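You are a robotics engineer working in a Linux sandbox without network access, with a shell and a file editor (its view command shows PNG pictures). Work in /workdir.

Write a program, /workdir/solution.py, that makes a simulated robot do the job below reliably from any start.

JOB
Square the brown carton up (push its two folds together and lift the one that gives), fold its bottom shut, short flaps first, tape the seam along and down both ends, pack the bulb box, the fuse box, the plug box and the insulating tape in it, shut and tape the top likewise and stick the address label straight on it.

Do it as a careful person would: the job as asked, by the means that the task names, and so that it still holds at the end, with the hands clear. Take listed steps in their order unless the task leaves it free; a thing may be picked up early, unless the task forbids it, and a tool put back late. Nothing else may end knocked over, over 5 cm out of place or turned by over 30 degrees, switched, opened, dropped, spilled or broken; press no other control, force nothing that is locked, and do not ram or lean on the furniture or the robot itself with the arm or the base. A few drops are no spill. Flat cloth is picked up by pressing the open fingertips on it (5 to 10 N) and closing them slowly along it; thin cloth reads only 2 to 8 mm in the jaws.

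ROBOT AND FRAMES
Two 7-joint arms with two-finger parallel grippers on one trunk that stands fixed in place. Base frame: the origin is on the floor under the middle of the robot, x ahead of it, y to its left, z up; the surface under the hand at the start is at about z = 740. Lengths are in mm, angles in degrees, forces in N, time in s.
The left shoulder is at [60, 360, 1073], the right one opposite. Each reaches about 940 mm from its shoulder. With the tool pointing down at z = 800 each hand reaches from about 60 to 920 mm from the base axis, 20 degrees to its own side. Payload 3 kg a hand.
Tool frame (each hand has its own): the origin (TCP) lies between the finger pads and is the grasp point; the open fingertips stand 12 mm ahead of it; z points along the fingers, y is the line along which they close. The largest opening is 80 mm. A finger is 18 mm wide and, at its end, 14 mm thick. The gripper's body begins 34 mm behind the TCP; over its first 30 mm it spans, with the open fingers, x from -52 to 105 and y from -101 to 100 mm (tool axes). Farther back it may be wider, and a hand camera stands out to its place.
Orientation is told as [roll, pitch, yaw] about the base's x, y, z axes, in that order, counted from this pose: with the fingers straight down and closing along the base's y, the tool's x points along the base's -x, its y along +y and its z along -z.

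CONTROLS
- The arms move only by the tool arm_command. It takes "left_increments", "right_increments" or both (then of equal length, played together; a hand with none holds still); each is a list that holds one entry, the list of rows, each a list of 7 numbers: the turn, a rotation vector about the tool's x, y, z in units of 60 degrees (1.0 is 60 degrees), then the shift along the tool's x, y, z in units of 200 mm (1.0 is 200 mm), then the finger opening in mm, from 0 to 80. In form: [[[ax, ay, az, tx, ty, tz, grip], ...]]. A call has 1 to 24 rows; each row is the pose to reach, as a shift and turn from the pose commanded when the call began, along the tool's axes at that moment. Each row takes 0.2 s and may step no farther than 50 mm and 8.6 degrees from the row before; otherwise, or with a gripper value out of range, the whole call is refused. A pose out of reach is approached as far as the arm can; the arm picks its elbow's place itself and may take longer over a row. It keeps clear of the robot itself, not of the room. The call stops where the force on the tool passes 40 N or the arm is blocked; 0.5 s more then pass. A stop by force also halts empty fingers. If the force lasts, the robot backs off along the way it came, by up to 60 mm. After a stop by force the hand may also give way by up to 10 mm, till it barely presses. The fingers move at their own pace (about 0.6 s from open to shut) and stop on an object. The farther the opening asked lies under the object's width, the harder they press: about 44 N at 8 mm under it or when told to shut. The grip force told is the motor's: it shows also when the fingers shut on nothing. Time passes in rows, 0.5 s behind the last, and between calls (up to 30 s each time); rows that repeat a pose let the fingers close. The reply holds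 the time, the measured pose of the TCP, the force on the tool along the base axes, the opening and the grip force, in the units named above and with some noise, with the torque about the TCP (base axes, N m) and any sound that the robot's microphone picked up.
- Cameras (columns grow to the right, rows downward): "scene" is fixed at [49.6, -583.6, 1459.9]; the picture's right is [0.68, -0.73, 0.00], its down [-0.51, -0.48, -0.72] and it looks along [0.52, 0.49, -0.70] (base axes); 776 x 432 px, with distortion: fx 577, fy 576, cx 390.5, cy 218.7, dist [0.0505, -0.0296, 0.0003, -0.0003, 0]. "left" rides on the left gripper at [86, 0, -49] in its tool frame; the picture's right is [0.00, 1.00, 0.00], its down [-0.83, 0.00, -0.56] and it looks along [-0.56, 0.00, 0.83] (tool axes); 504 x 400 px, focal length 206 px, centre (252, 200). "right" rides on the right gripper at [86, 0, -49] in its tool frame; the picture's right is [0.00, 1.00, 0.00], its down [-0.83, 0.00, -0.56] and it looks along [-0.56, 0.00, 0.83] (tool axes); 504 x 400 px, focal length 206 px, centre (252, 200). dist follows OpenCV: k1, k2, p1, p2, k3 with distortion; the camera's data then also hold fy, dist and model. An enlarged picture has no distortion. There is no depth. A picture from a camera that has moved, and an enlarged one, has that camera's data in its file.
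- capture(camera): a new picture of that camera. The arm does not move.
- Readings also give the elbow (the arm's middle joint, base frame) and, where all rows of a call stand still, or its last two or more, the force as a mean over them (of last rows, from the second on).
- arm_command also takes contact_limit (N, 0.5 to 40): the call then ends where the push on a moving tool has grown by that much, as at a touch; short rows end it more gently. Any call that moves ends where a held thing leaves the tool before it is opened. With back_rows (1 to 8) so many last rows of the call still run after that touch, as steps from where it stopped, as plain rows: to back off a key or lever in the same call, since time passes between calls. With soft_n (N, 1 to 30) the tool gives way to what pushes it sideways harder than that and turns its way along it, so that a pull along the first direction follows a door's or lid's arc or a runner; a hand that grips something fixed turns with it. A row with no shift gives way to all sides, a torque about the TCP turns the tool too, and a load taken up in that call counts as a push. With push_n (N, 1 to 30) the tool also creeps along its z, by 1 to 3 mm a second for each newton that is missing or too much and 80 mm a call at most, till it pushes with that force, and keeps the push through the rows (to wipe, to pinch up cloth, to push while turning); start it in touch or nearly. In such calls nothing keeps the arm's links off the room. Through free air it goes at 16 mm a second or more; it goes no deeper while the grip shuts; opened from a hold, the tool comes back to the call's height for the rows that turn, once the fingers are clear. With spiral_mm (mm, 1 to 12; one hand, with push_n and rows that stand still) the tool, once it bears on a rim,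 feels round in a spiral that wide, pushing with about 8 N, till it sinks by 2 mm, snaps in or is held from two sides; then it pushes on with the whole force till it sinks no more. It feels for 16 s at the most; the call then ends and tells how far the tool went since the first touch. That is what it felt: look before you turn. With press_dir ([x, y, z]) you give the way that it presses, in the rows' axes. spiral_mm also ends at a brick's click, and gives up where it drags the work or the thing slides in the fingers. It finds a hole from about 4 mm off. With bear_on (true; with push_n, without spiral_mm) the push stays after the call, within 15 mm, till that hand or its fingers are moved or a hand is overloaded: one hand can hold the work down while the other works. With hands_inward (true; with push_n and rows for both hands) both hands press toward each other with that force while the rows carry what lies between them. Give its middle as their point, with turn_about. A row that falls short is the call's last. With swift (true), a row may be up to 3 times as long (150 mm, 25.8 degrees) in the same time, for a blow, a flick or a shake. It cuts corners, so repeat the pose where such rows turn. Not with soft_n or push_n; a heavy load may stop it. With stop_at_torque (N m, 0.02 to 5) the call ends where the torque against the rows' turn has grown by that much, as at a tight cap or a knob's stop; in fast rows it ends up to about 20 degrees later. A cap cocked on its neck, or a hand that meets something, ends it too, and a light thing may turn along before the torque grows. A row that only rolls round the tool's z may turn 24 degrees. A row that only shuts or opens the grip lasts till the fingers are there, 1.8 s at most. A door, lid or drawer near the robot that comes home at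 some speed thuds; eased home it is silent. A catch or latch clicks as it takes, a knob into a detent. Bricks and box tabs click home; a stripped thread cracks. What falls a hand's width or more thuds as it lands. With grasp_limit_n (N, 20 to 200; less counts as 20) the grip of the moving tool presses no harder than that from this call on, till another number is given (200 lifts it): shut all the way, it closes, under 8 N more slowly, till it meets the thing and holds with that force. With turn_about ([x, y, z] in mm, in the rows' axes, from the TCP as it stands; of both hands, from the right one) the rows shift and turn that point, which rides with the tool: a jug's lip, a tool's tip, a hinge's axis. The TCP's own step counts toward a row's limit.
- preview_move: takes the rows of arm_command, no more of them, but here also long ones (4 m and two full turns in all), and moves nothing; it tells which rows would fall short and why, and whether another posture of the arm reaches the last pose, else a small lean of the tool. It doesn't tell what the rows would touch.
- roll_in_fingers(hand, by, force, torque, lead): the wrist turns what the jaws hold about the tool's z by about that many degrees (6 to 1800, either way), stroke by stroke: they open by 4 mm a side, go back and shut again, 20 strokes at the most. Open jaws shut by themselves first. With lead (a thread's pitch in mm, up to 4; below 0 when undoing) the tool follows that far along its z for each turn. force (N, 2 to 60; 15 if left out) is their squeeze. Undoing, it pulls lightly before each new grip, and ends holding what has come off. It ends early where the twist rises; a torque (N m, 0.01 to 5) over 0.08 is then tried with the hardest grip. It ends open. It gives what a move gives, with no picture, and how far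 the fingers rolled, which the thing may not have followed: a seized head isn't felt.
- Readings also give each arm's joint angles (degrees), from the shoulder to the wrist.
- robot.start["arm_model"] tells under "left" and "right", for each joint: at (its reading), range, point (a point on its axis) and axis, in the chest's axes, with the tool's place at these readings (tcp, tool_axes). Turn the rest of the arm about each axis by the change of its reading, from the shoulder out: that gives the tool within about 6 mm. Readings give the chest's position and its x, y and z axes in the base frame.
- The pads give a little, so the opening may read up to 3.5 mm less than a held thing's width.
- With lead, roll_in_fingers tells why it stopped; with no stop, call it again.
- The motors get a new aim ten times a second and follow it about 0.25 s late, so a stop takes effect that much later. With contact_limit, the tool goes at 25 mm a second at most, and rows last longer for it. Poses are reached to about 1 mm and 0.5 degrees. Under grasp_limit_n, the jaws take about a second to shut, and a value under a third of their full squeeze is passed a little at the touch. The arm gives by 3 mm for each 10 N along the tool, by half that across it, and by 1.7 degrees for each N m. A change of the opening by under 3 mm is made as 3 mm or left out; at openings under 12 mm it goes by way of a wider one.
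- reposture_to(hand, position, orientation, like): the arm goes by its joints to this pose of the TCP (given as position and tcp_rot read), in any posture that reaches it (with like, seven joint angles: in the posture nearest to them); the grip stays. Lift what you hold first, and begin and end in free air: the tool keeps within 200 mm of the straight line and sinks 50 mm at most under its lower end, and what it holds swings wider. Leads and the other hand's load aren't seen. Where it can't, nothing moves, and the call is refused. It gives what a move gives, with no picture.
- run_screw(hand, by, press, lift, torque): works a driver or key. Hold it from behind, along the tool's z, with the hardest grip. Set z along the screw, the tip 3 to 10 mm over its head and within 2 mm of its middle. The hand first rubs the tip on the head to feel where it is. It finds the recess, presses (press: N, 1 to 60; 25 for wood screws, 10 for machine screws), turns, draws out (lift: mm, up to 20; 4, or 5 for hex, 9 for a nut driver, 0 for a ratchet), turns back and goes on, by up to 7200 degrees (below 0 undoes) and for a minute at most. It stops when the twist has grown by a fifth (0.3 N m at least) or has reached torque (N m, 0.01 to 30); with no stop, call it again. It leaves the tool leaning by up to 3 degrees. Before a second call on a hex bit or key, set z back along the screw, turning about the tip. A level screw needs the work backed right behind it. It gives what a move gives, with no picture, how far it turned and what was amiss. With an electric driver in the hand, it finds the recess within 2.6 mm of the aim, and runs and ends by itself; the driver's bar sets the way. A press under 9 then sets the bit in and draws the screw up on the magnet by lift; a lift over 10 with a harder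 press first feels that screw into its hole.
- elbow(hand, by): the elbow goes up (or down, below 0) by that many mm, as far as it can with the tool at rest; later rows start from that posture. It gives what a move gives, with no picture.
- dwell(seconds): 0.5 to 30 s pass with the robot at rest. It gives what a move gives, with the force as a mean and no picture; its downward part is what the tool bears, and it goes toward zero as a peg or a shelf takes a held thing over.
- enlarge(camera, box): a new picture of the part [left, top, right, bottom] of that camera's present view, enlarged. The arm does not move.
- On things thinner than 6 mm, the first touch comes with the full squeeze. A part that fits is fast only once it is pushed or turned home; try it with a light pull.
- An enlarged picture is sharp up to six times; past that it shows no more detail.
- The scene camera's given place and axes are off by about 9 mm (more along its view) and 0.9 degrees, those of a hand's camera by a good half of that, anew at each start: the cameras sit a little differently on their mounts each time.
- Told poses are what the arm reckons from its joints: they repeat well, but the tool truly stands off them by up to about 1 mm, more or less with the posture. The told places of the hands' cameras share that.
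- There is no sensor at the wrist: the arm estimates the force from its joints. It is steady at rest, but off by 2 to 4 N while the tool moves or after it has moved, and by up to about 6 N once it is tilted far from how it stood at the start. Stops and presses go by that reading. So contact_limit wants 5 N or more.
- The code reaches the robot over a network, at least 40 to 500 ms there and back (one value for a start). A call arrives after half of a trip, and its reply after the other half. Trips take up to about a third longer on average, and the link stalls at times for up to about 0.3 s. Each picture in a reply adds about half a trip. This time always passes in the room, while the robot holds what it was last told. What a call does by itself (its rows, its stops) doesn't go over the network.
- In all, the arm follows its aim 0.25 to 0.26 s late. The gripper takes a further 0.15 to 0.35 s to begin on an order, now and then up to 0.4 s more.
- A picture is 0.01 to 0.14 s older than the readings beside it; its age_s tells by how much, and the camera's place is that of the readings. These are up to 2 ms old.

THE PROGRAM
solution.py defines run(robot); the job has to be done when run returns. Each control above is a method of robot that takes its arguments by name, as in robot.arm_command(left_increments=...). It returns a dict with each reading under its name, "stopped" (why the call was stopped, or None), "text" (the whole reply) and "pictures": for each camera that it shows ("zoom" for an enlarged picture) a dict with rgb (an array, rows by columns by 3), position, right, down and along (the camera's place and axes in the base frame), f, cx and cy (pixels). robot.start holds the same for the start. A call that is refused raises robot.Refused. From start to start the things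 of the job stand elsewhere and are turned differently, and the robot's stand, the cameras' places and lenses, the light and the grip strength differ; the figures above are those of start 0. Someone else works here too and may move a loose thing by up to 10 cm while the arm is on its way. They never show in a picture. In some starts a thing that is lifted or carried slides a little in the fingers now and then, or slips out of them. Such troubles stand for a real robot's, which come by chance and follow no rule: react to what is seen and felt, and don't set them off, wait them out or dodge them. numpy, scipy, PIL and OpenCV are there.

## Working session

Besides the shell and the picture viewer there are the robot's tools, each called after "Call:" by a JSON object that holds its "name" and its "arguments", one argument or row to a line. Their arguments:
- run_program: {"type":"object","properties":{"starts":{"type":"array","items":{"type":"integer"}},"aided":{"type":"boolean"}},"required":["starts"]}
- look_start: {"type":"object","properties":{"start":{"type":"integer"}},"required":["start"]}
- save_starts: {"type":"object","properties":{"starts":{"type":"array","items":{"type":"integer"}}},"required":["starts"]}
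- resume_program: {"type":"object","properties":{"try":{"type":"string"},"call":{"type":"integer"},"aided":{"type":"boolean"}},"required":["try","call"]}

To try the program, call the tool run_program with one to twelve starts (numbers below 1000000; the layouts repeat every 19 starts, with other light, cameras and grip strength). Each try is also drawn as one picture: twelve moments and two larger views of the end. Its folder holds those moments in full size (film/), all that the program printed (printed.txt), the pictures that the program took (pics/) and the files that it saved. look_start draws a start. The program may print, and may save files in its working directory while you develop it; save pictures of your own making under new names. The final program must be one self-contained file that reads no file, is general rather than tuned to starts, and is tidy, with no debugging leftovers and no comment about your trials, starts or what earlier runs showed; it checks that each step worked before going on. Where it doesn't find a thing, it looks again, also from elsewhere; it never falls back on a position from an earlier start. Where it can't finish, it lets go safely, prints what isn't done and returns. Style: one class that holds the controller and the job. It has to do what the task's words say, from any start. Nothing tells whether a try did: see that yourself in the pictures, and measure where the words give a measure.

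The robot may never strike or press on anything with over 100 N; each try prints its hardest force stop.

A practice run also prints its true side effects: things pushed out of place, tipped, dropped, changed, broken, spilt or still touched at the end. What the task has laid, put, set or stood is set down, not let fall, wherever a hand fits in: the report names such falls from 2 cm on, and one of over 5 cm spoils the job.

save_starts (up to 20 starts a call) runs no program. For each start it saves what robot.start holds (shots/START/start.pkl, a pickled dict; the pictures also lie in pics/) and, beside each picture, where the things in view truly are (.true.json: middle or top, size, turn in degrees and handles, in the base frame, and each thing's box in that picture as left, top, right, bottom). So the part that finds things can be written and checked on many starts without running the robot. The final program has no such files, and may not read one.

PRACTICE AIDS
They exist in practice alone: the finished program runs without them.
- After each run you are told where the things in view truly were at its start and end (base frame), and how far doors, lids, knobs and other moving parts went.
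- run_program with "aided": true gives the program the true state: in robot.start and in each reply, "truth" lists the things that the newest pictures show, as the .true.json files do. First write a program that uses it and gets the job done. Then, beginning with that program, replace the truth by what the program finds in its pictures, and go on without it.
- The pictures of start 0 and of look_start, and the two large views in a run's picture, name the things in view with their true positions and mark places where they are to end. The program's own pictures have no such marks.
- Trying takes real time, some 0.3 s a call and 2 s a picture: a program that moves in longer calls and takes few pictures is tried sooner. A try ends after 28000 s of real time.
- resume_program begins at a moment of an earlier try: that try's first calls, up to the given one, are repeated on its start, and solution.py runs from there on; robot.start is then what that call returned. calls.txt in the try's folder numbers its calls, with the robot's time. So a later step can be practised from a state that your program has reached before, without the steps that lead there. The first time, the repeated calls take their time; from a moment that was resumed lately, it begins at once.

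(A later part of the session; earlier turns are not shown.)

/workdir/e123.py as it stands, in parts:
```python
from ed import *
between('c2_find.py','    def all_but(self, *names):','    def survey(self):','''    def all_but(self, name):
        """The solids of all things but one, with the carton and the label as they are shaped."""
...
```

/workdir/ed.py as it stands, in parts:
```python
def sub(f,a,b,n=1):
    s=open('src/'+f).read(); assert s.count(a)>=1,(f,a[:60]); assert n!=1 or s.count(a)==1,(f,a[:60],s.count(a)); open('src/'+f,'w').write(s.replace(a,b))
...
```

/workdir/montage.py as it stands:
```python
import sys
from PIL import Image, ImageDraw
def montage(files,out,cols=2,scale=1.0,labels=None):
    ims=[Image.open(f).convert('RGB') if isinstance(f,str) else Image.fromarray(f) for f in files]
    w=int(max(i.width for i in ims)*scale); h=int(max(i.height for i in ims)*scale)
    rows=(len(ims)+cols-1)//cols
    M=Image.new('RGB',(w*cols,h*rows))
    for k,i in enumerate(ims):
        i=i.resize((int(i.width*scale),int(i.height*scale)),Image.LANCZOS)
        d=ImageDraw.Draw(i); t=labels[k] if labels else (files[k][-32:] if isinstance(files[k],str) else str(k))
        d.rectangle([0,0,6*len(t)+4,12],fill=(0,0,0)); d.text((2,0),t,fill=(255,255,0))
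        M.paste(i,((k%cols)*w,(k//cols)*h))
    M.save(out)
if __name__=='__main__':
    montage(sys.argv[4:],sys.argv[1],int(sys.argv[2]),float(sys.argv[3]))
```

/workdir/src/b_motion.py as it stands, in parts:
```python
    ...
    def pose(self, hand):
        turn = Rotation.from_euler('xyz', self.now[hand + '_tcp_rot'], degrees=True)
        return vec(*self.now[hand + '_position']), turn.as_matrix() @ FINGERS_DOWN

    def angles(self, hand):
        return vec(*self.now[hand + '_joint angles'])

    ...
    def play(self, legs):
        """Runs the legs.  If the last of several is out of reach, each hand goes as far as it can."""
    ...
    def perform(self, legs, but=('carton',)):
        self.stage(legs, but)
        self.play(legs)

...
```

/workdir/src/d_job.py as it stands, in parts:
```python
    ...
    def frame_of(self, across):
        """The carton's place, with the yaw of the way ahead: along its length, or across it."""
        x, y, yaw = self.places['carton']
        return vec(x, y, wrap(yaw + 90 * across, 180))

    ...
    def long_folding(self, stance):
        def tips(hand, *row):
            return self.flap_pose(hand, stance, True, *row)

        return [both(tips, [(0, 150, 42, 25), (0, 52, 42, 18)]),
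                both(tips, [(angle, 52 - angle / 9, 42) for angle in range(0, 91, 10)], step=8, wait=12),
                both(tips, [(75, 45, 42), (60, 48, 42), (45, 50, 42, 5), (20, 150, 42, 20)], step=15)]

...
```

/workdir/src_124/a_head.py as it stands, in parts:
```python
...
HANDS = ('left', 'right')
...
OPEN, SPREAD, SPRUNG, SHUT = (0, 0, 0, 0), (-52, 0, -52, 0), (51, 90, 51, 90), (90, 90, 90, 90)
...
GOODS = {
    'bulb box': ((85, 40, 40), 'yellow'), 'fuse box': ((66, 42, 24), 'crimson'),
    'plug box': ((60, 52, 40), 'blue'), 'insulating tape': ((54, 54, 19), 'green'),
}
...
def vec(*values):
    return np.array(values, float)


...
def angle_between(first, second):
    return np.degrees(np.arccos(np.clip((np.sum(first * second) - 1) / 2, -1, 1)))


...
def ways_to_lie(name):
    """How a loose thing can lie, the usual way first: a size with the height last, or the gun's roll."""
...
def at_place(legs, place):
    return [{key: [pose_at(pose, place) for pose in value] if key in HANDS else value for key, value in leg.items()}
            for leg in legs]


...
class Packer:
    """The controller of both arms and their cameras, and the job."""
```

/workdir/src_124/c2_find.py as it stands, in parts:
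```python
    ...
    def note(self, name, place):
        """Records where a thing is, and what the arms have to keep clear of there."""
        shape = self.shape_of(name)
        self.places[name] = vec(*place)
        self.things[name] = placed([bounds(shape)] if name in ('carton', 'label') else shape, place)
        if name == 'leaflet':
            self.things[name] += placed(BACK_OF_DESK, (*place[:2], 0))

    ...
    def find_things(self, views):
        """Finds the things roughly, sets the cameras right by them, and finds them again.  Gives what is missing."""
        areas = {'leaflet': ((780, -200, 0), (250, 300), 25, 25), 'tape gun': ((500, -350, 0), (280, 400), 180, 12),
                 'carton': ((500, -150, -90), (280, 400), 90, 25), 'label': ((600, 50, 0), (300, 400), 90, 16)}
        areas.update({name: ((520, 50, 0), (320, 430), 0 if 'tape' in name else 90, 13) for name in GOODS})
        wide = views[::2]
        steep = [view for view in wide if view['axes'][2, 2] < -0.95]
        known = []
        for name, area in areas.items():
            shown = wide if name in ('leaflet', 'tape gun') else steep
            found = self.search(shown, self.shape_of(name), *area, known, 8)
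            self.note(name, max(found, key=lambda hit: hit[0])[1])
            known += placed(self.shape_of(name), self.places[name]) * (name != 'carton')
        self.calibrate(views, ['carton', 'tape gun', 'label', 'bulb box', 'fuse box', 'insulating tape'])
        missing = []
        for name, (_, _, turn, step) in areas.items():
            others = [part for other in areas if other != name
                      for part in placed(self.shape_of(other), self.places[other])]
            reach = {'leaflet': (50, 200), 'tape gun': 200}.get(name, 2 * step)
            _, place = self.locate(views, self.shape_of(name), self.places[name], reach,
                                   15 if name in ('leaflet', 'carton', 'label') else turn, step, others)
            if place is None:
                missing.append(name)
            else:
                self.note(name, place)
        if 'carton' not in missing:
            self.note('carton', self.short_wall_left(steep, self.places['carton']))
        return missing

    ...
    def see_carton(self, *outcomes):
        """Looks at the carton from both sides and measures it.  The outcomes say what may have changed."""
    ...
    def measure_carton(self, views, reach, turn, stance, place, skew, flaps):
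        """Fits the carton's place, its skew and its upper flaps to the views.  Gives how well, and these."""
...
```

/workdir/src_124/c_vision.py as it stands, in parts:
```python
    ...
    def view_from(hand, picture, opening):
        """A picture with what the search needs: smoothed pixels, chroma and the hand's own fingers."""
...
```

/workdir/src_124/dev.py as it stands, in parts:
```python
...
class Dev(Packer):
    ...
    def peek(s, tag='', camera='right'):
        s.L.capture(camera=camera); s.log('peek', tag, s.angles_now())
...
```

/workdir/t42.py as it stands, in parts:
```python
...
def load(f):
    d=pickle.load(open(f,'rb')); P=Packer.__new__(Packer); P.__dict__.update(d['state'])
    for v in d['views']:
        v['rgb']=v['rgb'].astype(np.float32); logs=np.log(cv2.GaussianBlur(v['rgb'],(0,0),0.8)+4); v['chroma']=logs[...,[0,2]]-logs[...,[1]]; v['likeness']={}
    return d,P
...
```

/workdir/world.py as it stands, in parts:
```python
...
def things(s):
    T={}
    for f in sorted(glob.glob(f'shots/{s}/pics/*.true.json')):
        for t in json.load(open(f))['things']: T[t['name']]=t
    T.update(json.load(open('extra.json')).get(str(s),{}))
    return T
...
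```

View /workdir/v/a.png

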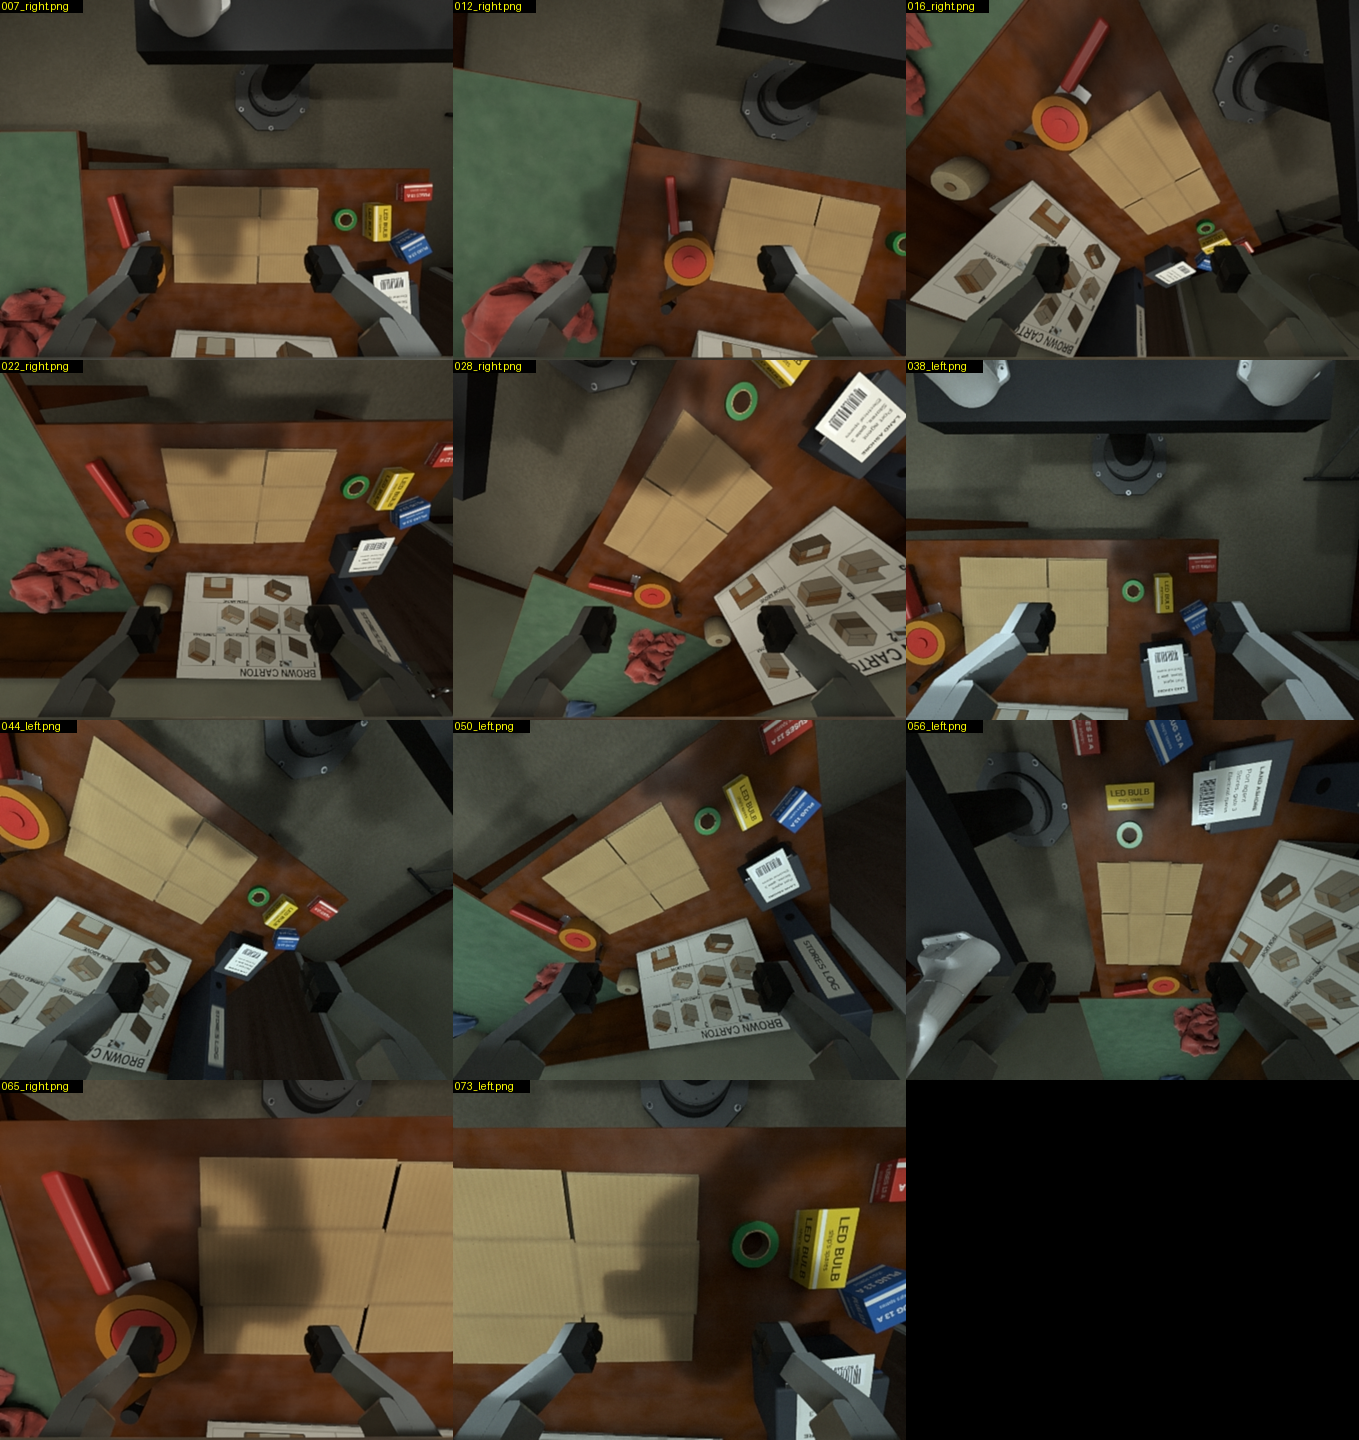

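```bash
cd /workdir && nproc && cat t42.py | head -30; sed -n 236,258p src/a_head.py; sed -n 1,23p src/b_motion.py; python3 -c "
import json;X=json.load(open('truth19.json'));print(X['13'].keys());print(X['13']['address label'])"; ls runs | wc -l; ls runs | sed 's/.*start//' | sort -un | wc -l
```

```text
2
import sys,glob,pickle,numpy as np,cv2
src=''.join(open('src/'+f+'.py').read() for f in('a_head','b_motion','c_vision','c2_find','d_job'))
exec(src)
def load(f):
    d=pickle.load(open(f,'rb')); P=Packer.__new__(Packer); P.__dict__.update(d['state'])
    for v in d['views']:
        v['rgb']=v['rgb'].astype(np.float32); logs=np.log(cv2.GaussianBlur(v['rgb'],(0,0),0.8)+4); v['chroma']=logs[...,[0,2]]-logs[...,[1]]; v['likeness']={}
    return d,P
if __name__=='__main__':
    ims=[]
    for f in sum([sorted(glob.glob(f'runs/{r}/v*_held.pkl')) for r in sys.argv[1:]],[])[:12]:
        d,P=load(f); v=d['views'][0]; im=np.clip((v['rgb']/255)**0.8*255,0,255).astype(np.uint8).copy()
        sh=placed(moved(P.shape_of(d['name']),d['height']*UP,np.eye(3)),d['place'])
        for p in P.project(v,corners_of(sh)).reshape(-1,2): cv2.circle(im,tuple(int(x) for x in p),2,(255,0,255),-1)
        cv2.putText(im,f[5:].replace('_held.pkl','')+' '+d['name'],(5,14),0,0.45,(255,255,0),1)
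        ims.append(im)
    while len(ims)%4: ims.append(ims[0]*0)
    cv2.imwrite('v/a.png',np.vstack([np.hstack(ims[i:i+4]) for i in range(0,len(ims),4)])[...,::-1])
def gaps(points, solids):
    """Distance of each point from the nearest solid."""
    least = np.full(points.shape[:-1], np.inf)
    for centre, axes, half, _, sides in solids:
        local = (points - centre) @ axes
        out = np.abs(local) - half
        if sides > 4:
            out = np.stack([np.hypot(local[..., 0], local[..., 1]) - half[0], out[..., 2]], -1)
        outside = np.maximum(out, 0)
        least = np.minimum(least, np.sqrt((outside * outside).sum(-1)) + np.minimum(out.max(-1), 0))
    return least


def corners_of(solids):
    signs = np.array(list(itertools.product((-1, 1), repeat=3)))
    return np.vstack([centre + signs * half @ axes.T for centre, axes, half, _, _ in solids])


def bounds(solids):
    low, high = corners_of(solids).min(0), corners_of(solids).max(0)
    return solid((low + high) / 2, (high - low) / 2)


    def __init__(self, robot):
        self.robot = robot
        self.now = robot.start
        self.rng = np.random.default_rng(1)
        self.chains = {hand: self.chain_of(robot.start, hand) for hand in HANDS}
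        self.aim = {hand: (*self.pose(hand), min(self.opening(hand), 80)) for hand in HANDS}
        self.trail = []
        self.loads = {hand: NO_LOAD for hand in HANDS}
        self.held = None
        self.mounts = {hand: np.zeros(6) for hand in HANDS}
        self.lens = {hand: {key: robot.start['pictures'][hand][key] for key in ('f', 'cx', 'cy')} for hand in HANDS}
        self.things = {}
        self.places = {}
        self.lies = {name: ways_to_lie(name)[0] for name in (*GOODS, 'tape gun')}
        self.desk = None
        self.stance, self.skew, self.flaps = 'lying', 88.0, np.zeros(4)
        self.seat, self.gun_home = GUN_SEAT, None
        self.strokes = self.strokes_seen = self.rips = 0
        self.packed, self.jumbled, self.packing_side, self.retakes = set(), False, 1, 0
        self.missed, self.label_taken = [], False

    # ------------------------------------------------------------------ moving

dict_keys(['brown carton', 'bulb box', 'inside', 'fuse box', 'plug box', 'insulating tape', 'address label', 'label feeder', 'back wall', 'back bottom flap', 'back top flap', 'red tape gun', 'front bottom flap', 'left wall', 'left bottom flap', 'front top flap', 'right bottom flap', 'right wall', 'right top flap', 'left top flap'])
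{'name': 'address label', 'centre': [738.0, 99.0, 815.0], 'size': [76.0, 114.0, 0.0], 'yaw': -82.0, 'tilt': 0, 'foot_top_z': [814.0, 816.0]}
275
114
```

```bash
cd /workdir && cat > t70.py <<'E'
"""Offline survey on the saved pictures.  usage: t70.py srcdir part parts [starts]"""
import sys,glob,json,time,os
os.environ['OMP_NUM_THREADS']=os.environ['OPENBLAS_NUM_THREADS']='1'
import numpy as np,cv2
from PIL import Image
cv2.setNumThreads(1)
D=sys.argv[1] if len(sys.argv)>1 else 'src'
exec(''.join(open(D+'/'+f+'.py').read() for f in('a_head','b_motion','c_vision','c2_find','d_job')))
np.set_printoptions(linewidth=200,suppress=True,precision=1)
X=json.load(open('truth19.json'))
def surveys():
    S={}
    for R in sorted(glob.glob('runs/*')):
        f=[x for x in sorted(glob.glob(R+'/pics/0[0-7]*.png')) if '000_' not in x][:18]
        k=[x.split('_')[-1][0] for x in f]
        if k==list('rz'*5+'lz'*4) and int(R[5:8])>=60: S[int(R.split('start')[1].split('_')[0])]=f
    return S
def views_of(f):
    V=[]
    for i,x in enumerate(f):
        p=json.load(open(x[:-3]+'json')); p['rgb']=np.array(Image.open(x).convert('RGB'))
        V.append(Packer.view_from('right' if i<10 else 'left',p,80))
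    return V
def fresh():
    P=Packer.__new__(Packer); P.mounts={h:np.zeros(6) for h in HANDS}; P.things={}; P.places={}
    P.lies={n:ways_to_lie(n)[0] for n in (*GOODS,'tape gun')}; P.stance,P.skew,P.flaps='lying',88.0,np.zeros(4); return P
def errors(P,s):
    T=X[str(s%19)]; E={}
    for n in (*GOODS,'label'):
        t=T.get('address label' if n=='label' else n)
        if t: E[n]=np.linalg.norm(P.places[n][:2]-t['centre'][:2])
    return E
if __name__=='__main__':
    S=surveys(); keys=[int(a) for a in sys.argv[4:]] or sorted(S)[int(sys.argv[2])::int(sys.argv[3])]
    print(len(S),'surveys')
    for s in keys:
        t=time.time(); P=fresh(); Q=[]
        loc=P.locate
        def locate(*a,**k):
            r=loc(*a,**k); Q.append(r[0]); return r
        P.locate=locate
        m=P.find_things(views_of(S[s])); E=errors(P,s)
        print(s,s%19,'missing',m,'q',' '.join('%.2f'%q for q in Q),{k:round(v) for k,v in E.items() if v>6},'leaf',P.places['leaflet'],'%.0fs'%(time.time()-t),flush=True)
E
timeout 500 python3 t70.py src 0 1 165 146 127 164
```

```text
114 surveys
165 13 missing [] q 0.64 0.62 0.79 0.16 0.50 0.39 0.57 0.66 {'label': 343} leaf [ 897.6 -204.1   -3.1] 13s
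146 13 missing [] q 0.63 0.70 0.90 0.87 0.60 0.46 0.51 0.75 {} leaf [ 901.3 -203.7   -3.2] 13s
127 13 missing [] q 0.53 0.58 0.83 0.83 0.55 0.39 0.54 0.67 {} leaf [ 898.3 -204.3   -3. ] 13s
164 12 missing [] q 0.53 0.39 0.88 0.86 0.40 0.36 0.45 0.75 {} leaf [ 723.9 -224.2   -2.9] 14s
```

```bash
cd /workdir && python3 - <<'E'
from ed import *
sub('c2_find.py',"shown = wide if name in ('leaflet', 'tape gun') else steep","shown = wide if name in ('leaflet', 'tape gun', 'label') else steep")
E
cp -r src src_t70; (python3 t70.py src_t70 0 2 > t70_0.txt 2>&1 &) ; (python3 t70.py src_t70 1 2 > t70_1.txt 2>&1 &); sed -n 24,170p src/b_motion.py; sed -n 1151,1220p src/d_job.py
```

```text
    def pose(self, hand):
        turn = Rotation.from_euler('xyz', self.now[hand + '_tcp_rot'], degrees=True)
        return vec(*self.now[hand + '_position']), turn.as_matrix() @ FINGERS_DOWN

    def angles(self, hand):
        return vec(*self.now[hand + '_joint angles'])

    def opening(self, hand):
        return self.now[hand + '_gripper_width']

    def move(self, step=30, turn=7, hold=0, wait=0, options=None, **paths):
        """Runs one leg: the hands through their poses, then rows at rest.  False if it was cut short."""
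        paths = rows_between(self.aim, paths, step, turn)
        rows = [dict(self.aim, **dict(zip(paths, poses))) for poses in zip(*paths.values())]
        rows += rows[-1:] * hold
        for first in range(0, len(rows), 24):
            batch = rows[first:first + 24]
            increments = {hand + '_increments': [[increment(self.aim[hand], row[hand]) for row in batch]]
                          for hand in paths}
            self.now = self.robot.arm_command(**increments, **(options or {}))
            self.rips += len(re.findall(r'\brip\b', self.now['text']))
            if self.now['stopped'] or 'out of reach' in self.now['text']:
                last = np.argmin([sum(np.linalg.norm(row[hand][0] - self.pose(hand)[0]) for hand in paths)
                                  for row in batch])
                self.trail += [self.aim] + batch[:last]
                self.aim = dict(self.aim, **{hand: (*self.pose(hand), batch[last][hand][2]) for hand in paths})
                return False
            self.trail += [self.aim] + batch[:-1]
            self.aim = batch[-1]
        if wait:
            self.now = self.robot.dwell(seconds=wait)
        return True

    def play(self, legs):
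        """Runs the legs.  If the last of several is out of reach, each hand goes as far as it can."""
        for leg in legs:
            if self.move(**leg):
                continue
            if self.now['stopped'] or leg is legs[0] or leg is not legs[-1]:
                raise RuntimeError(self.now['stopped'] or 'a pose is out of reach')
            for hand in leg.keys() & HANDS:
                if not self.move(**{hand: leg[hand]}):
                    self.move(**{hand: [shifted(self.aim[hand], 80 * UP)]})

    def grip(self, hand, opening, **options):
        self.play([{hand: [shifted(self.aim[hand], 0, opening)], 'hold': 4, 'options': options}])

    def lower(self, hand, pose, limit, step=8):
        """Moves to a pose unless something is in the way.  The joints' friction can feign a touch, so one counts
        only if it is felt again at the same spot."""
        for again in range(5):
            before = self.aim[hand][0]
            if self.move(step=step, hold=2, options={'contact_limit': limit + 3 * bool(again)}, **{hand: [pose]}):
                return True
            if again and np.linalg.norm(self.aim[hand][0] - before) < 4:
                break
            step = 3
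        return False

    def feel(self, hand, poses, felt):
        """Steps through the poses till felt(change of the force, change of the opening).  Gives that pose's number."""
        force, opening = vec(*self.now[hand + '_force']), self.opening(hand)
        for number, pose in enumerate(poses):
            self.play([{hand: [pose], 'step': 3, 'hold': 2}])
            if felt(self.now[hand + '_force'] - force, self.opening(hand) - opening):
                return number
        raise RuntimeError('the hand feels nothing where it should')

    def retrace(self):
        """Takes the hands back along the way they came since they were staged."""
        for _, rows in itertools.groupby(self.trail[::-1], lambda row: [row[hand][2] for hand in HANDS]):
            rows = list(rows)
            self.move(hold=3, **{hand: [shifted(self.aim[hand], 0, rows[0][hand][2])] for hand in HANDS})
            if not self.move(**{hand: [row[hand] for row in rows] for hand in HANDS}):
                self.rise()
                break
        self.trail = []

    def rise(self):
        """Takes the hands a little off the carton and straight up."""
        for hand in HANDS[::-1]:
            pose = self.aim[hand]
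            if (pose[0][2] + hand_spheres(80)[:, :3] @ pose[1][2]).min() < 1040:
                away = 15 * unit((pose[0] - self.places['carton']) * (1, 1, 0))
                self.move(step=10, **{hand: [shifted(pose, away), shifted(pose, away + 150 * UP)]})
        self.trail = []

    def reposture(self, hand, angles, pose=None):
        position, axes = pose[:2] if pose else (part[0] for part in self.forward(hand, angles[None])[:2])
        turn = roll_pitch_yaw(axes @ FINGERS_DOWN)
        self.now = self.robot.reposture_to(hand=hand, position=position.tolist(), orientation=turn.tolist(),
                                           like=angles.tolist())
        reached = self.pose(hand) if self.now['stopped'] else (position, axes)
        self.aim = dict(self.aim, **{hand: (*reached, self.aim[hand][2])})
        self.trail = []
        if self.now['stopped']:
            raise RuntimeError(self.now['stopped'])

    def stage(self, legs, but=('carton',)):
        """Brings the hands to the first poses of the legs, in postures from which they can run them,
        clear of all things but the named ones.  An idle hand is parked."""
        postures = {}
        if legs:
            (cost,), (postures,) = self.rate(legs, [ORIGIN], 150, True, but)
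            if cost >= NO_GO:
                raise RuntimeError('no posture of the arms fits')
        firsts = {hand: next((leg[hand][0] for leg in legs if hand in leg), PARKED[hand]) for hand in HANDS}
        goals = {hand: postures[hand] if hand in postures else self.parked(hand) for hand in HANDS}
        for attempt in range(4):
            try:
                for hand, route in self.routes(goals, attempt):
                    for angles in route:
                        last = np.allclose(angles, goals[hand])
                        if np.abs(angles - self.angles(hand)).max() > 4 or (last and hand in postures):
                            self.reposture(hand, angles, firsts[hand] if last else None)
                return
            except self.robot.Refused:
                continue
        raise RuntimeError('no free way for the arms')

    def routes(self, goals, caution):
        """Routes for both arms, one after the other; with caution, by way of a parked arm and of detours."""
        start = {hand: self.angles(hand) for hand in HANDS}

        def gap(hand, angles, other):
            return self.gap_between(self.arm_spheres(hand, angles), self.arm_spheres(HANDS[hand == 'left'], other))

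        needed = min(60, gap('left', goals['left'], goals['right']) - 5)
        plans = [[(first, start[first], goals[first], start[second]),
                  (second, start[second], goals[second], goals[first])]
                 for first, second in (HANDS, HANDS[::-1]) if not caution]
        for first, second in (HANDS, HANDS[::-1])[::-1 if caution % 2 else 1]:
            aside = self.parked(first)
            plans.append([(first, start[first], aside, start[second]), (second, start[second], goals[second], aside),
                          (first, aside, goals[first], goals[second])])
        for plan in plans:
            if all(gap(hand, goal, other) > needed for hand, _, goal, other in plan):
                routes = [(move[0], self.route(*move, caution > 1)) for move in plan]
                if all(route for _, route in routes):
                    return routes
        raise RuntimeError('no free way for the arms')

    def perform(self, legs, but=('carton',)):
        self.stage(legs, but)
        self.play(legs)

    # ------------------------------------------------------------------ planning
    def pick_up(self, hand, name, put_back):
        self.held, self.missed = (hand, name, put_back), []
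        del self.things[name]

    def put_down(self, hand, name, place):
        self.empty(hand)
        self.note(name, place)

    def empty(self, hand):
        self.held, self.loads[hand], self.seat, self.trail = None, NO_LOAD, GUN_SEAT, []

    def holds(self, hand):
        return self.opening(hand) > 10 and self.now[hand + '_grip_force'] > 5

    def let_go(self):
        """Takes the hands off the work, puts back what they hold, and finds what they have dropped."""
        self.now = self.robot.dwell(seconds=1)
        self.rise()
        if self.held:
            hand, name, put_back = self.held
            if name == 'label' or self.holds(hand):
                put_back()
            else:
                self.grip(hand, 80, grasp_limit_n=200)
                self.empty(hand)
                self.places[name] = vec(*self.aim[hand][0][:2], 0)
                self.find_again(name)
        if self.desk:
            self.see_carton()

    def attempt(self, step):
        """Runs a step, if the hands are empty, and tells whether it has worked."""
        for action in [step] * (not self.held) + [self.let_go] * 2:
            try:
                return bool(action())
            except (RuntimeError, ValueError, LookupError, self.robot.Refused) as trouble:
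                print(f'Trouble: {trouble}')
        return False

    def steps(self):
        def shutting(end):
            return [(f'folding the short {end} flaps', self.fold_short),
                    (f'folding the long {end} flaps', self.fold_long), (f'taping the {end}', self.tape)]

        return [('finding the things', self.survey), ('squaring the carton', self.square_up),
                ('standing it up', self.stand_up), *shutting('bottom'), ('putting the tape gun back', self.fetch_gun),
                ('tipping it on end', self.tip_on_end), ('tipping it upright', self.tip_upright),
                ('spreading the flaps', self.spread_flaps),
                *[(f'packing the {name}', functools.partial(self.pack, name)) for name in GOODS],
                ('raising the flaps', self.raise_flaps), *shutting('top'), ('sticking the label on', self.label),
                ('putting the tape gun back', self.fetch_gun), ('clearing the hands', self.clear)]

    def clear(self):
        self.stage([])
        return True

    def run(self):
        steps = self.steps()
        for number, (_, step) in enumerate(steps):
            if not any(self.attempt(step) for _ in range(4)):
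                print('Not done: ' + ', '.join(name for name, _ in steps[number:-1]) + '.')
                self.attempt(self.clear)
                return


def run(robot):
    Packer(robot).run()
```

```bash
cd /workdir && for r in 126_start168 126_start170; do grep -n "" runs/$r/log.txt | grep -B4 -A5 "'seconds': 20" | cut -c1-250 | sed 's/T\[[^]]*\]//g; s/q\[[^]]*\]//g'; grep -m3 '^# carton lying.* skew -\?[0-9]\.' runs/$r/log.txt; done; grep -h '^# carton lying' runs/1[01]*/log.txt runs/09*/log.txt runs/12*/log.txt| grep -o 'skew -\?[0-9.]*' | awk '$2<80{print int($2+0.5)}' | sort -n | uniq -c
```

```text
90:84 arm_com t140   |l [442 -49 752] [0 1 -71] F[-9 25 6]  w40.0 g0  |r [564 -416 756] [0 1 108] F[7 -27 -1]  w39.6 g0 
91:85 arm_com t143   |l [440 -46 759] [0 0 -71] F[-3 7 -2]  w40.0 g0  |r [562 -409 795] [0 0 109] F[1 -8 -1]  w39.6 g0 
92:86 arm_com t149   |l [483 -175 866] [0 -28 -71] F[1 3 -1]  w40.0 g0  |r [574 -444 879] [0 0 109] F[-1 -2 -1]  w39.6 g0 
93:87 arm_com t152   |l [502 -231 902] [0 -47 -71] F[1 3 -1]  w40.0 g0  |r [563 -409 897] [0 -7 109] F[-2 -2 -1]  w39.6 g0 
94:88 dwell t172 {'seconds': 20}  |l [502 -231 902] [0 -47 -71] F[1 2 -2]  w40.0 g0  |r [563 -409 896] [0 -7 109] F[-2 -2 -2]  w39.6 g0 
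95:89 arm_com t176   |l [489 -192 818] [0 -38 -72] F[0 1 0]  w40.0 g0  |r [580 -462 889] [0 0 109] F[-1 -1 -1]  w39.6 g0 
96:90 arm_com t178   |l [486 -183 785] [0 -38 -71] F[0 2 -1]  w40.0 g0  |r [573 -441 896] [0 0 109] F[-1 0 -1]  w39.6 g0 
97:91 arm_com t179   |l [481 -167 788] [0 -38 -72] F[2 2 -1]  w40.0 g0  |r [579 -457 899] [0 0 109] F[-2 0 -2]  w39.6 g0 
98:92 arm_com t182   |l [471 -139 955] [0 -38 -71] F[0 1 -2]  w40.0 g0  |r [588 -484 1066] [0 0 109] F[-1 -1 -2]  w39.6 g0 
99:93 repostu t183   |l [496 -164 996] [0 -17 -67] F[2 0 -1]  w40.0 g0 
# carton lying [528.5 -308.8 -71.6] moved [3.7 -10.9 -0.2] err [-1 1.2 0.4] skew 3.8 [-10 3 1 3] ly0.85 W86/94/86 F-/-0/0/0 z742.0 tilt0
131:114 arm_com t193   |l [473 13 752] [0 1 -90] F[0 30 8]  w39.9 g0  |r [473 -374 754] [0 0 90] F[-1 -30 -1]  w39.9 g0 
132:115 arm_com t196   |l [472 14 759] [0 0 -90] F[-1 8 -1]  w39.9 g0  |r [472 -369 794] [0 0 90] F[-1 -8 0]  w39.9 g0 
133:116 arm_com t201   |l [472 -122 866] [0 -28 -90] F[-1 2 -1]  w39.9 g0  |r [473 -405 879] [0 0 90] F[-1 -2 -2]  w39.9 g0 
134:117 arm_com t204   |l [472 -181 902] [0 -47 -90] F[0 3 0]  w39.9 g0  |r [473 -369 897] [0 -7 90] F[0 -1 0]  w39.9 g0 
135:118 dwell t225 {'seconds': 20}  |l [472 -181 902] [0 -47 -90] F[-1 2 0]  w39.9 g0  |r [473 -369 897] [0 -7 90] F[-1 -1 0]  w39.9 g0 
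136:119 arm_com t228   |l [472 -139 818] [0 -38 -90] F[1 1 0]  w39.9 g0  |r [473 -425 890] [0 0 90] F[-2 0 0]  w39.9 g0 
137:120 arm_com t230   |l [471 -130 785] [0 -38 -90] F[-1 1 -1]  w39.9 g0  |r [473 -402 896] [0 0 90] F[-1 -1 -2]  w39.9 g0 
138:121 arm_com t232   |l [472 -112 787] [0 -38 -90] F[0 1 1]  w39.9 g0  |r [473 -419 899] [0 0 90] F[-3 -1 -2]  w39.9 g0 
139:122 arm_com t234   |l [471 -83 954] [0 -38 -90] F[0 0 -1]  w39.9 g0  |r [473 -448 1067] [0 0 90] F[-2 -2 -1]  w39.9 g0 
140:123 repostu t236   |l [450 -109 966] [-7 -13 -78] F[1 0 0]  w39.9 g0 
# carton lying [471.7 -266.8 -89.7] moved [-0.4 -15.5 0 ] err [-1.3 0.7 0.3] skew 3.5 [-0 -1 2 2] ly0.82 W86/94/86 F-/-0/0/0 z742.0 tilt0
      1 2
     22 3
     22 4
     24 5
      4 6
      5 18
```

```bash
cd /workdir && ls runs/126_start165/film && python3 - <<'E'
import glob,json,numpy as np
from PIL import Image
from montage import montage
R='runs/126_start165/'
f=sorted(glob.glob(R+'film/*'))
ims=[np.array(Image.open(x).convert('RGB').crop((250,100,700,400)).resize((750,500))) for x in f[8:11]]+[np.array(Image.open(R+'pics/'+x).convert('RGB').resize((630,500))) for x in ('095_right.png','115_zoom.png','117_right.png') if glob.glob(R+'pics/'+x)]
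montage([(255*(i/255)**0.7).astype('uint8') for i in ims],'v/a.png',2,1.0)
print(json.load(open('truth19.json'))['13']['red tape gun'])
E
ls runs/126_start165/pics/1*png | xargs -n1 basename | tr '\n' ' '
```

```text
00_0s.png
01_19s.png
02_30s.png
03_47s.png
04_77s.png
05_89s.png
06_123s.png
07_144s.png
08_176s.png
09_221s.png
10_246s.png
11_285s.png
{'name': 'red tape gun', 'centre': [653.0, -494.0, 769.0], 'size': [307.0, 125.0, 58.0], 'yaw': 14.0, 'tilt': 0, 'foot_top_z': [740.0, 798.0], 'handles': [[567.0, -534.0, 769.0]]}
112_zoom.png 113_zoom.png 114_left.png 115_right.png 140_zoom.png 141_zoom.png 142_zoom.png 143_zoom.png 144_left.png 145_right.png 151_zoom.png 152_zoom.png 157_zoom.png 158_zoom.png 164_zoom.png 165_zoom.png 170_zoom.png 171_zoom.png 
```

View /workdir/v/a.png

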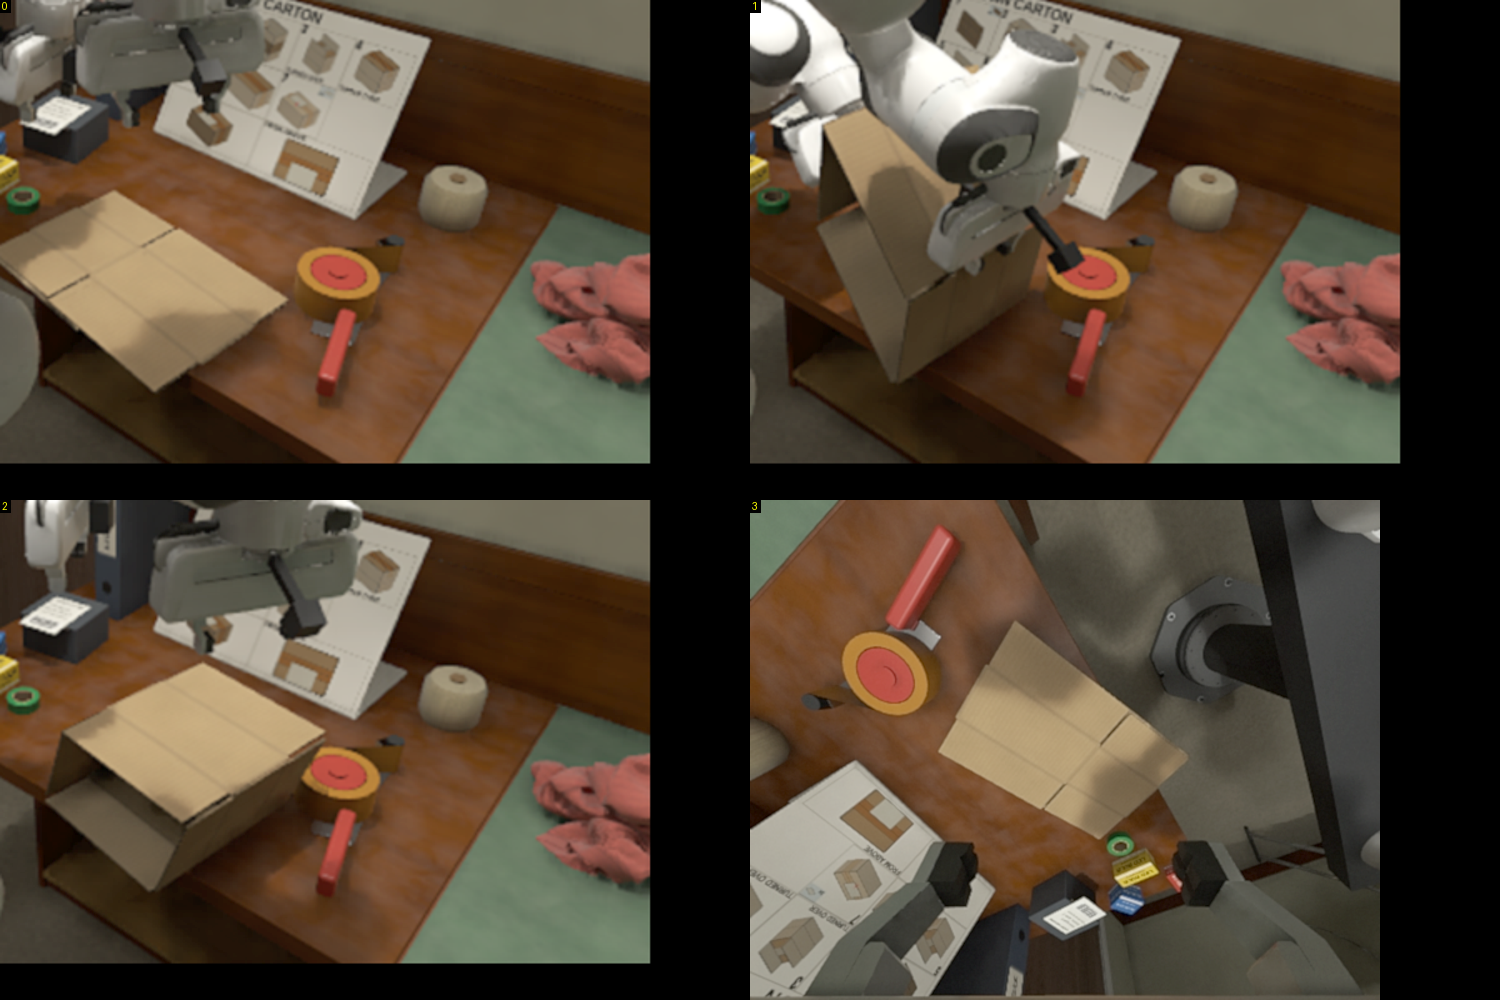

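```bash
cd /workdir && cat > t71.py <<'E'
import sys; sys.argv=sys.argv[:1]
from t70 import *
import pickle
n,st=pickle.load(open('runs/126_start165/state1.pkl','rb')); P=Packer.__new__(Packer); P.__dict__.update(st)
for g in GOODS: P.things.pop(g)
def V(k):
    out=[]
    for h,i in zip(HANDS,(k,k+1)):
        x=f'runs/124_start165/pics/{i:03d}_zoom.png'; p=json.load(open(x[:-3]+'json')); p['rgb']=np.array(Image.open(x).convert('RGB')); out.append(Packer.view_from(h,p,80))
    return out
for k,fl in ((654,(-6,90,-6,90)),(666,(-6,90,-6,90)),(680,SPRUNG),(762,SPRUNG),(818,SPRUNG),(909,SPRUNG),(926,SPRUNG),(1006,SPRUNG)):
    q,s=P.measure_carton(V(k),40,15,'upright',vec(590,-70,30),2,fl); print(k,'%.2f'%q,s['place'],'%.1f'%s['skew'],s['flaps'])
E
timeout 500 python3 t71.py; cat t70_0.txt t70_1.txt | cut -c1-130 | tail -50; grep -n "" runs/126_start170/log.txt | sed -n '62,76p' | cut -c1-300 | sed 's/T\[[^]]*\]//g'
```

```text
654 0.87 [573.  -51.1  30.2] -1.9 [ -5.1  85.6 -12.5  89.6]
666 0.88 [581.1 -65.8  30.2] -2.0 [ -4.8  85.5 -12.8  89.6]
680 0.89 [580.6 -63.8  30.2] -2.0 [51.5 86.  38.3 90.4]
762 0.66 [553.  -36.6  26.9] -1.8 [55.1 85.9 45.8 90.3]
818 0.76 [551.1 -31.7  27.8] -1.9 [48.4 85.7 46.8 89.8]
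909 0.34 [537.6 -18.   38. ] 10.0 [46.4 87.3 48.6 91. ]
926 0.75 [579.1 -61.   30.2] -1.9 [51.6 85.8 54.8 90. ]
1006 0.77 [547.5 -32.3  29.1] -1.4 [50.7 85.9 38.5 90.8]
114 surveys
0 0 missing [] q 0.57 0.50 0.77 0.83 0.57 0.27 0.51 0.68 {} leaf [ 726.8 -187.6    0.3] 14s
2 2 missing [] q 0.49 0.54 0.89 0.81 0.67 0.47 0.47 0.69 {} leaf [ 758.4 -114.6    6.2] 15s
4 4 missing [] q 0.61 0.58 0.85 0.86 0.50 0.32 0.47 0.77 {} leaf [ 802.3 -250.7    0.4] 14s
114 surveys
1 1 missing [] q 0.56 0.49 0.84 0.87 0.56 0.30 0.53 0.68 {} leaf [ 752.2 -255.3   -0.1] 14s
3 3 missing [] q 0.57 0.55 0.86 0.84 0.52 0.45 0.47 0.65 {} leaf [ 802.4 -203.5   -0.1] 15s
5 5 missing [] q 0.49 0.61 0.85 0.85 0.56 0.46 0.50 0.65 {} leaf [ 775.1 -249.1    3.1] 14s
62:# station [474 -180.6 0 ]
63:59 repostu t95   |l [398 -53 891] [-4 10 -45] F[-2 1 1]  w80.0 g0 q[31 18 19 123 -1 49 6]
64:60 repostu t97   |l [404 -76 892] [0 4 -90] F[1 0 0]  w80.0 g0 q[30 19 23 123 -15 43 -28]
65:61 repostu t100   |r [395 -304 894] [0 4 90] F[0 -1 -2]  w80.0 g0 q[20 -15 -11 166 -14 30 -69]
66:62 arm_com t102   |l [404 -77 778] [0 4 -90] F[-1 -1 1]  w12.2 g0 q[34 34 17 121 -24 32 -21] |r [394 -304 780] [0 4 90] F[-1 0 0]  w11.8 g0 q[20 12 -12 164 -16 5 -66]
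67:63 arm_com t104   |l [404 -76 763] [0 4 -90] F[-3 2 10]  w12.4 g0 q[35 35 16 121 -24 30 -20] |r [394 -305 765] [0 4 90] F[-3 -3 12]  w11.8 g0 q[19 16 -12 163 -16 2 -65]
68:64 arm_com t106  STOP stopped in row 4 (right hand): the force on the tool passed its limit at 41 N (the readings are from after the stop); the commanded pose is now the measured one |l [408 -76 763] [0 4 -90] F[0 -1 1]  w12.2 g0 q[34 36 16 120 -24 30 -21] |r [401 -304 766] [0 4
69:# RETRACE
70:65 arm_com t107   |l [408 -76 763] [0 4 -90] F[0 -1 1]  w12.2 g0 q[34 36 16 120 -24 30 -21] |r [401 -304 766] [0 4 90] F[-2 -1 0]  w12.0 g0 q[19 16 -11 162 -16 3 -65]
71:66 arm_com t110   |l [405 -76 891] [0 4 -90] F[0 0 0]  w12.2 g0 q[29 19 23 123 -15 43 -27] |r [395 -305 894] [0 4 90] F[0 0 -1]  w11.8 g0 q[18 -15 -10 166 -13 30 -70]
72:67 arm_com t112   |l [405 -76 892] [0 4 -90] F[0 0 1]  w80.0 g0 q[29 19 23 123 -15 43 -27] |r [395 -304 894] [0 4 90] F[0 -1 -1]  w79.6 g0 q[18 -15 -10 166 -13 30 -70]
73:68 arm_com t113   |l [405 -76 892] [0 4 -90] F[0 0 1]  w80.0 g0 q[29 19 23 123 -15 43 -27] |r [395 -304 894] [0 4 90] F[0 -1 -1]  w79.6 g0 q[18 -15 -10 166 -13 30 -70]
74:69 repostu t116   |l [427 79 1022] [3 24 -62] F[0 -1 0]  w80.0 g0 q[24 1 18 122 -11 78 -16]
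75:70 repostu t118   |l [341 -78 1086] [0 6 -62] F[0 0 2]  w80.0 g0 q[32 -2 26 117 0 71 -5]
76:71 repostu t119   |r [425 -427 1038] [-8 -8 51] F[-1 0 0]  w79.6 g0 q[-1 -36 -11 161 -5 44 -58]
```

```bash
cd /workdir && sed -n 138,161p src/a_head.py && sed -n 672,700p runs/124_start165/calls.txt | tr '\n' ';' && cat > x80.py <<'E'

class Exp(Dev):
    def setup(s):
        s.aim = {h: (*s.pose(h), 80) for h in HANDS}; s.trail = []
        for g in GOODS: s.things.pop(g, None)
        s.packed = set(GOODS); s.stance, s.skew, s.flaps = 'upright', -2, vec(*SPRUNG)
        s.note('label', (738, 99, 8)); s.note('carton', (581.1, -65.8, 30.2))
    def run(s):
        s.setup(); legs = at_place(s.long_folding('upright'), s.frame_of(False))
        for h in HANDS:
            s.log(h, 'at', s.pose(h)[0], 'meant', legs[1][h][-1][0], 'turn', angle_between(s.pose(h)[1], legs[1][h][-1][1]), s.now[h + '_force'], s.angles(h))
        s.peek('hold', 'scene'); s.peek('hold', 'left'); s.peek('hold', 'right')
        s.play(legs[2:]); s.see_carton()
        s.peek('free', 'scene')
        legs = at_place(s.long_folding('upright'), s.frame_of(False))
        s.perform(legs[:2]); s.peek('hold', 'scene'); s.play(legs[2:]); s.see_carton()
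E
python3 mk.py from=126_start165:1 exp=x80.py
```

```text
def carton_shape(stance, skew=0.0, flaps=OPEN):
    """The carton's panels over the origin.  The flaps (long, short, long, short) are the upper
    ones, as angles from open toward shut.  Its length runs along x unless it stands on end."""
    width = HALF_WIDTH * vec(sin(skew), cos(skew), 0)
    length = vec(HALF_LENGTH, 0, 0)
    corners = [-length - width, length - width, length + width, width - length]
    lower = 90 if stance in ('on end', 'upright') else 0
    panels = []
    for i in range(4):
        start, end = corners[i], corners[(i + 1) % 4]
        along, half = unit(end - start), np.linalg.norm(end - start) / 2
        inward = np.cross(UP, along)
        middle = (start + end) / 2 - inward * CARD / 2
        hinge, flap = (SHORT_WALL, SHORT_FLAP) if i % 2 else (LONG_WALL, LONG_FLAP)
        panels.append(solid(middle, (half, CARD / 2, hinge), axes_from(UP, inward), 'kraft'))
        for way, angle in ((1, flaps[i]), (-1, lower)):
            tip = way * UP * cos(angle) + inward * sin(angle)
            panels.append(solid(middle + way * hinge * UP + tip * flap / 2, (half - 2, CARD / 2, flap / 2),
                                axes_from(tip, np.cross(tip, along)), 'kraft'))
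    if stance == 'lying':
        return moved(panels, UP * (width[1] + CARD), about(AHEAD, 90))
    return moved(panels, UP * (MIDDLE_LEVEL[stance] - TABLE), about(LEFT, -90 if stance == 'on end' else 0))


672 1402.0 s arm_command;673 1403.3 s arm_command;674 1404.7 s arm_command;675 1406.0 s arm_command;676 1407.3 s arm_command;677 1408.7 s arm_command;678 1410.0 s arm_command;679 1411.3 s arm_command;680 1412.7 s arm_command;681 1414.0 s arm_command;682 1417.3 s arm_command;683 1419.0 s dwell;684 1423.2 s arm_command;685 1427.3 s arm_command;686 1429.1 s reposture_to;687 1430.7 s reposture_to;688 1432.3 s reposture_to;689 1434.5 s reposture_to;690 1435.9 s reposture_to;691 1437.3 s reposture_to;692 1438.7 s reposture_to;693 1440.1 s reposture_to;694 1442.1 s arm_command;695 1445.6 s arm_command;696 1448.5 s arm_command;697 1450.1 s arm_command;698 1452.5 s arm_command;699 1452.7 s enlarge;700 1455.7 s reposture_to;126_start165 call 60
```

```bash
cd /workdir && awk '{d=$2-p; p=$2; if($4=="dwell" && d>10) print $1,$2,d}' runs/124_start165/calls.txt; sed -n 596,625p runs/124_start165/calls.txt | tr '\n' ';'; cat t70_0.txt t70_1.txt | wc -l
```

```text
171 327.2 20.7
209 413.4 15.8
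239 487.5 12.7
394 801.3 12.8
577 1189.5 15.7
617 1306.5 12.7
596 1257.8 s arm_command;597 1258.0 s enlarge;598 1258.3 s enlarge;599 1260.9 s reposture_to;600 1262.8 s reposture_to;601 1264.9 s arm_command;602 1267.2 s arm_command;603 1270.4 s arm_command;604 1272.3 s arm_command;605 1273.8 s arm_command;606 1275.6 s reposture_to;607 1277.6 s reposture_to;608 1279.1 s arm_command;609 1279.3 s enlarge;610 1279.7 s enlarge;611 1282.3 s reposture_to;612 1284.0 s reposture_to;613 1285.5 s reposture_to;614 1287.7 s reposture_to;615 1289.4 s arm_command;616 1293.8 s arm_command;617 1306.5 s dwell;618 1309.7 s arm_command;619 1311.8 s reposture_to;620 1313.7 s reposture_to;621 1315.8 s reposture_to;622 1316.7 s arm_command;623 1316.9 s enlarge;624 1317.2 s enlarge;625 1320.2 s reposture_to;14
```

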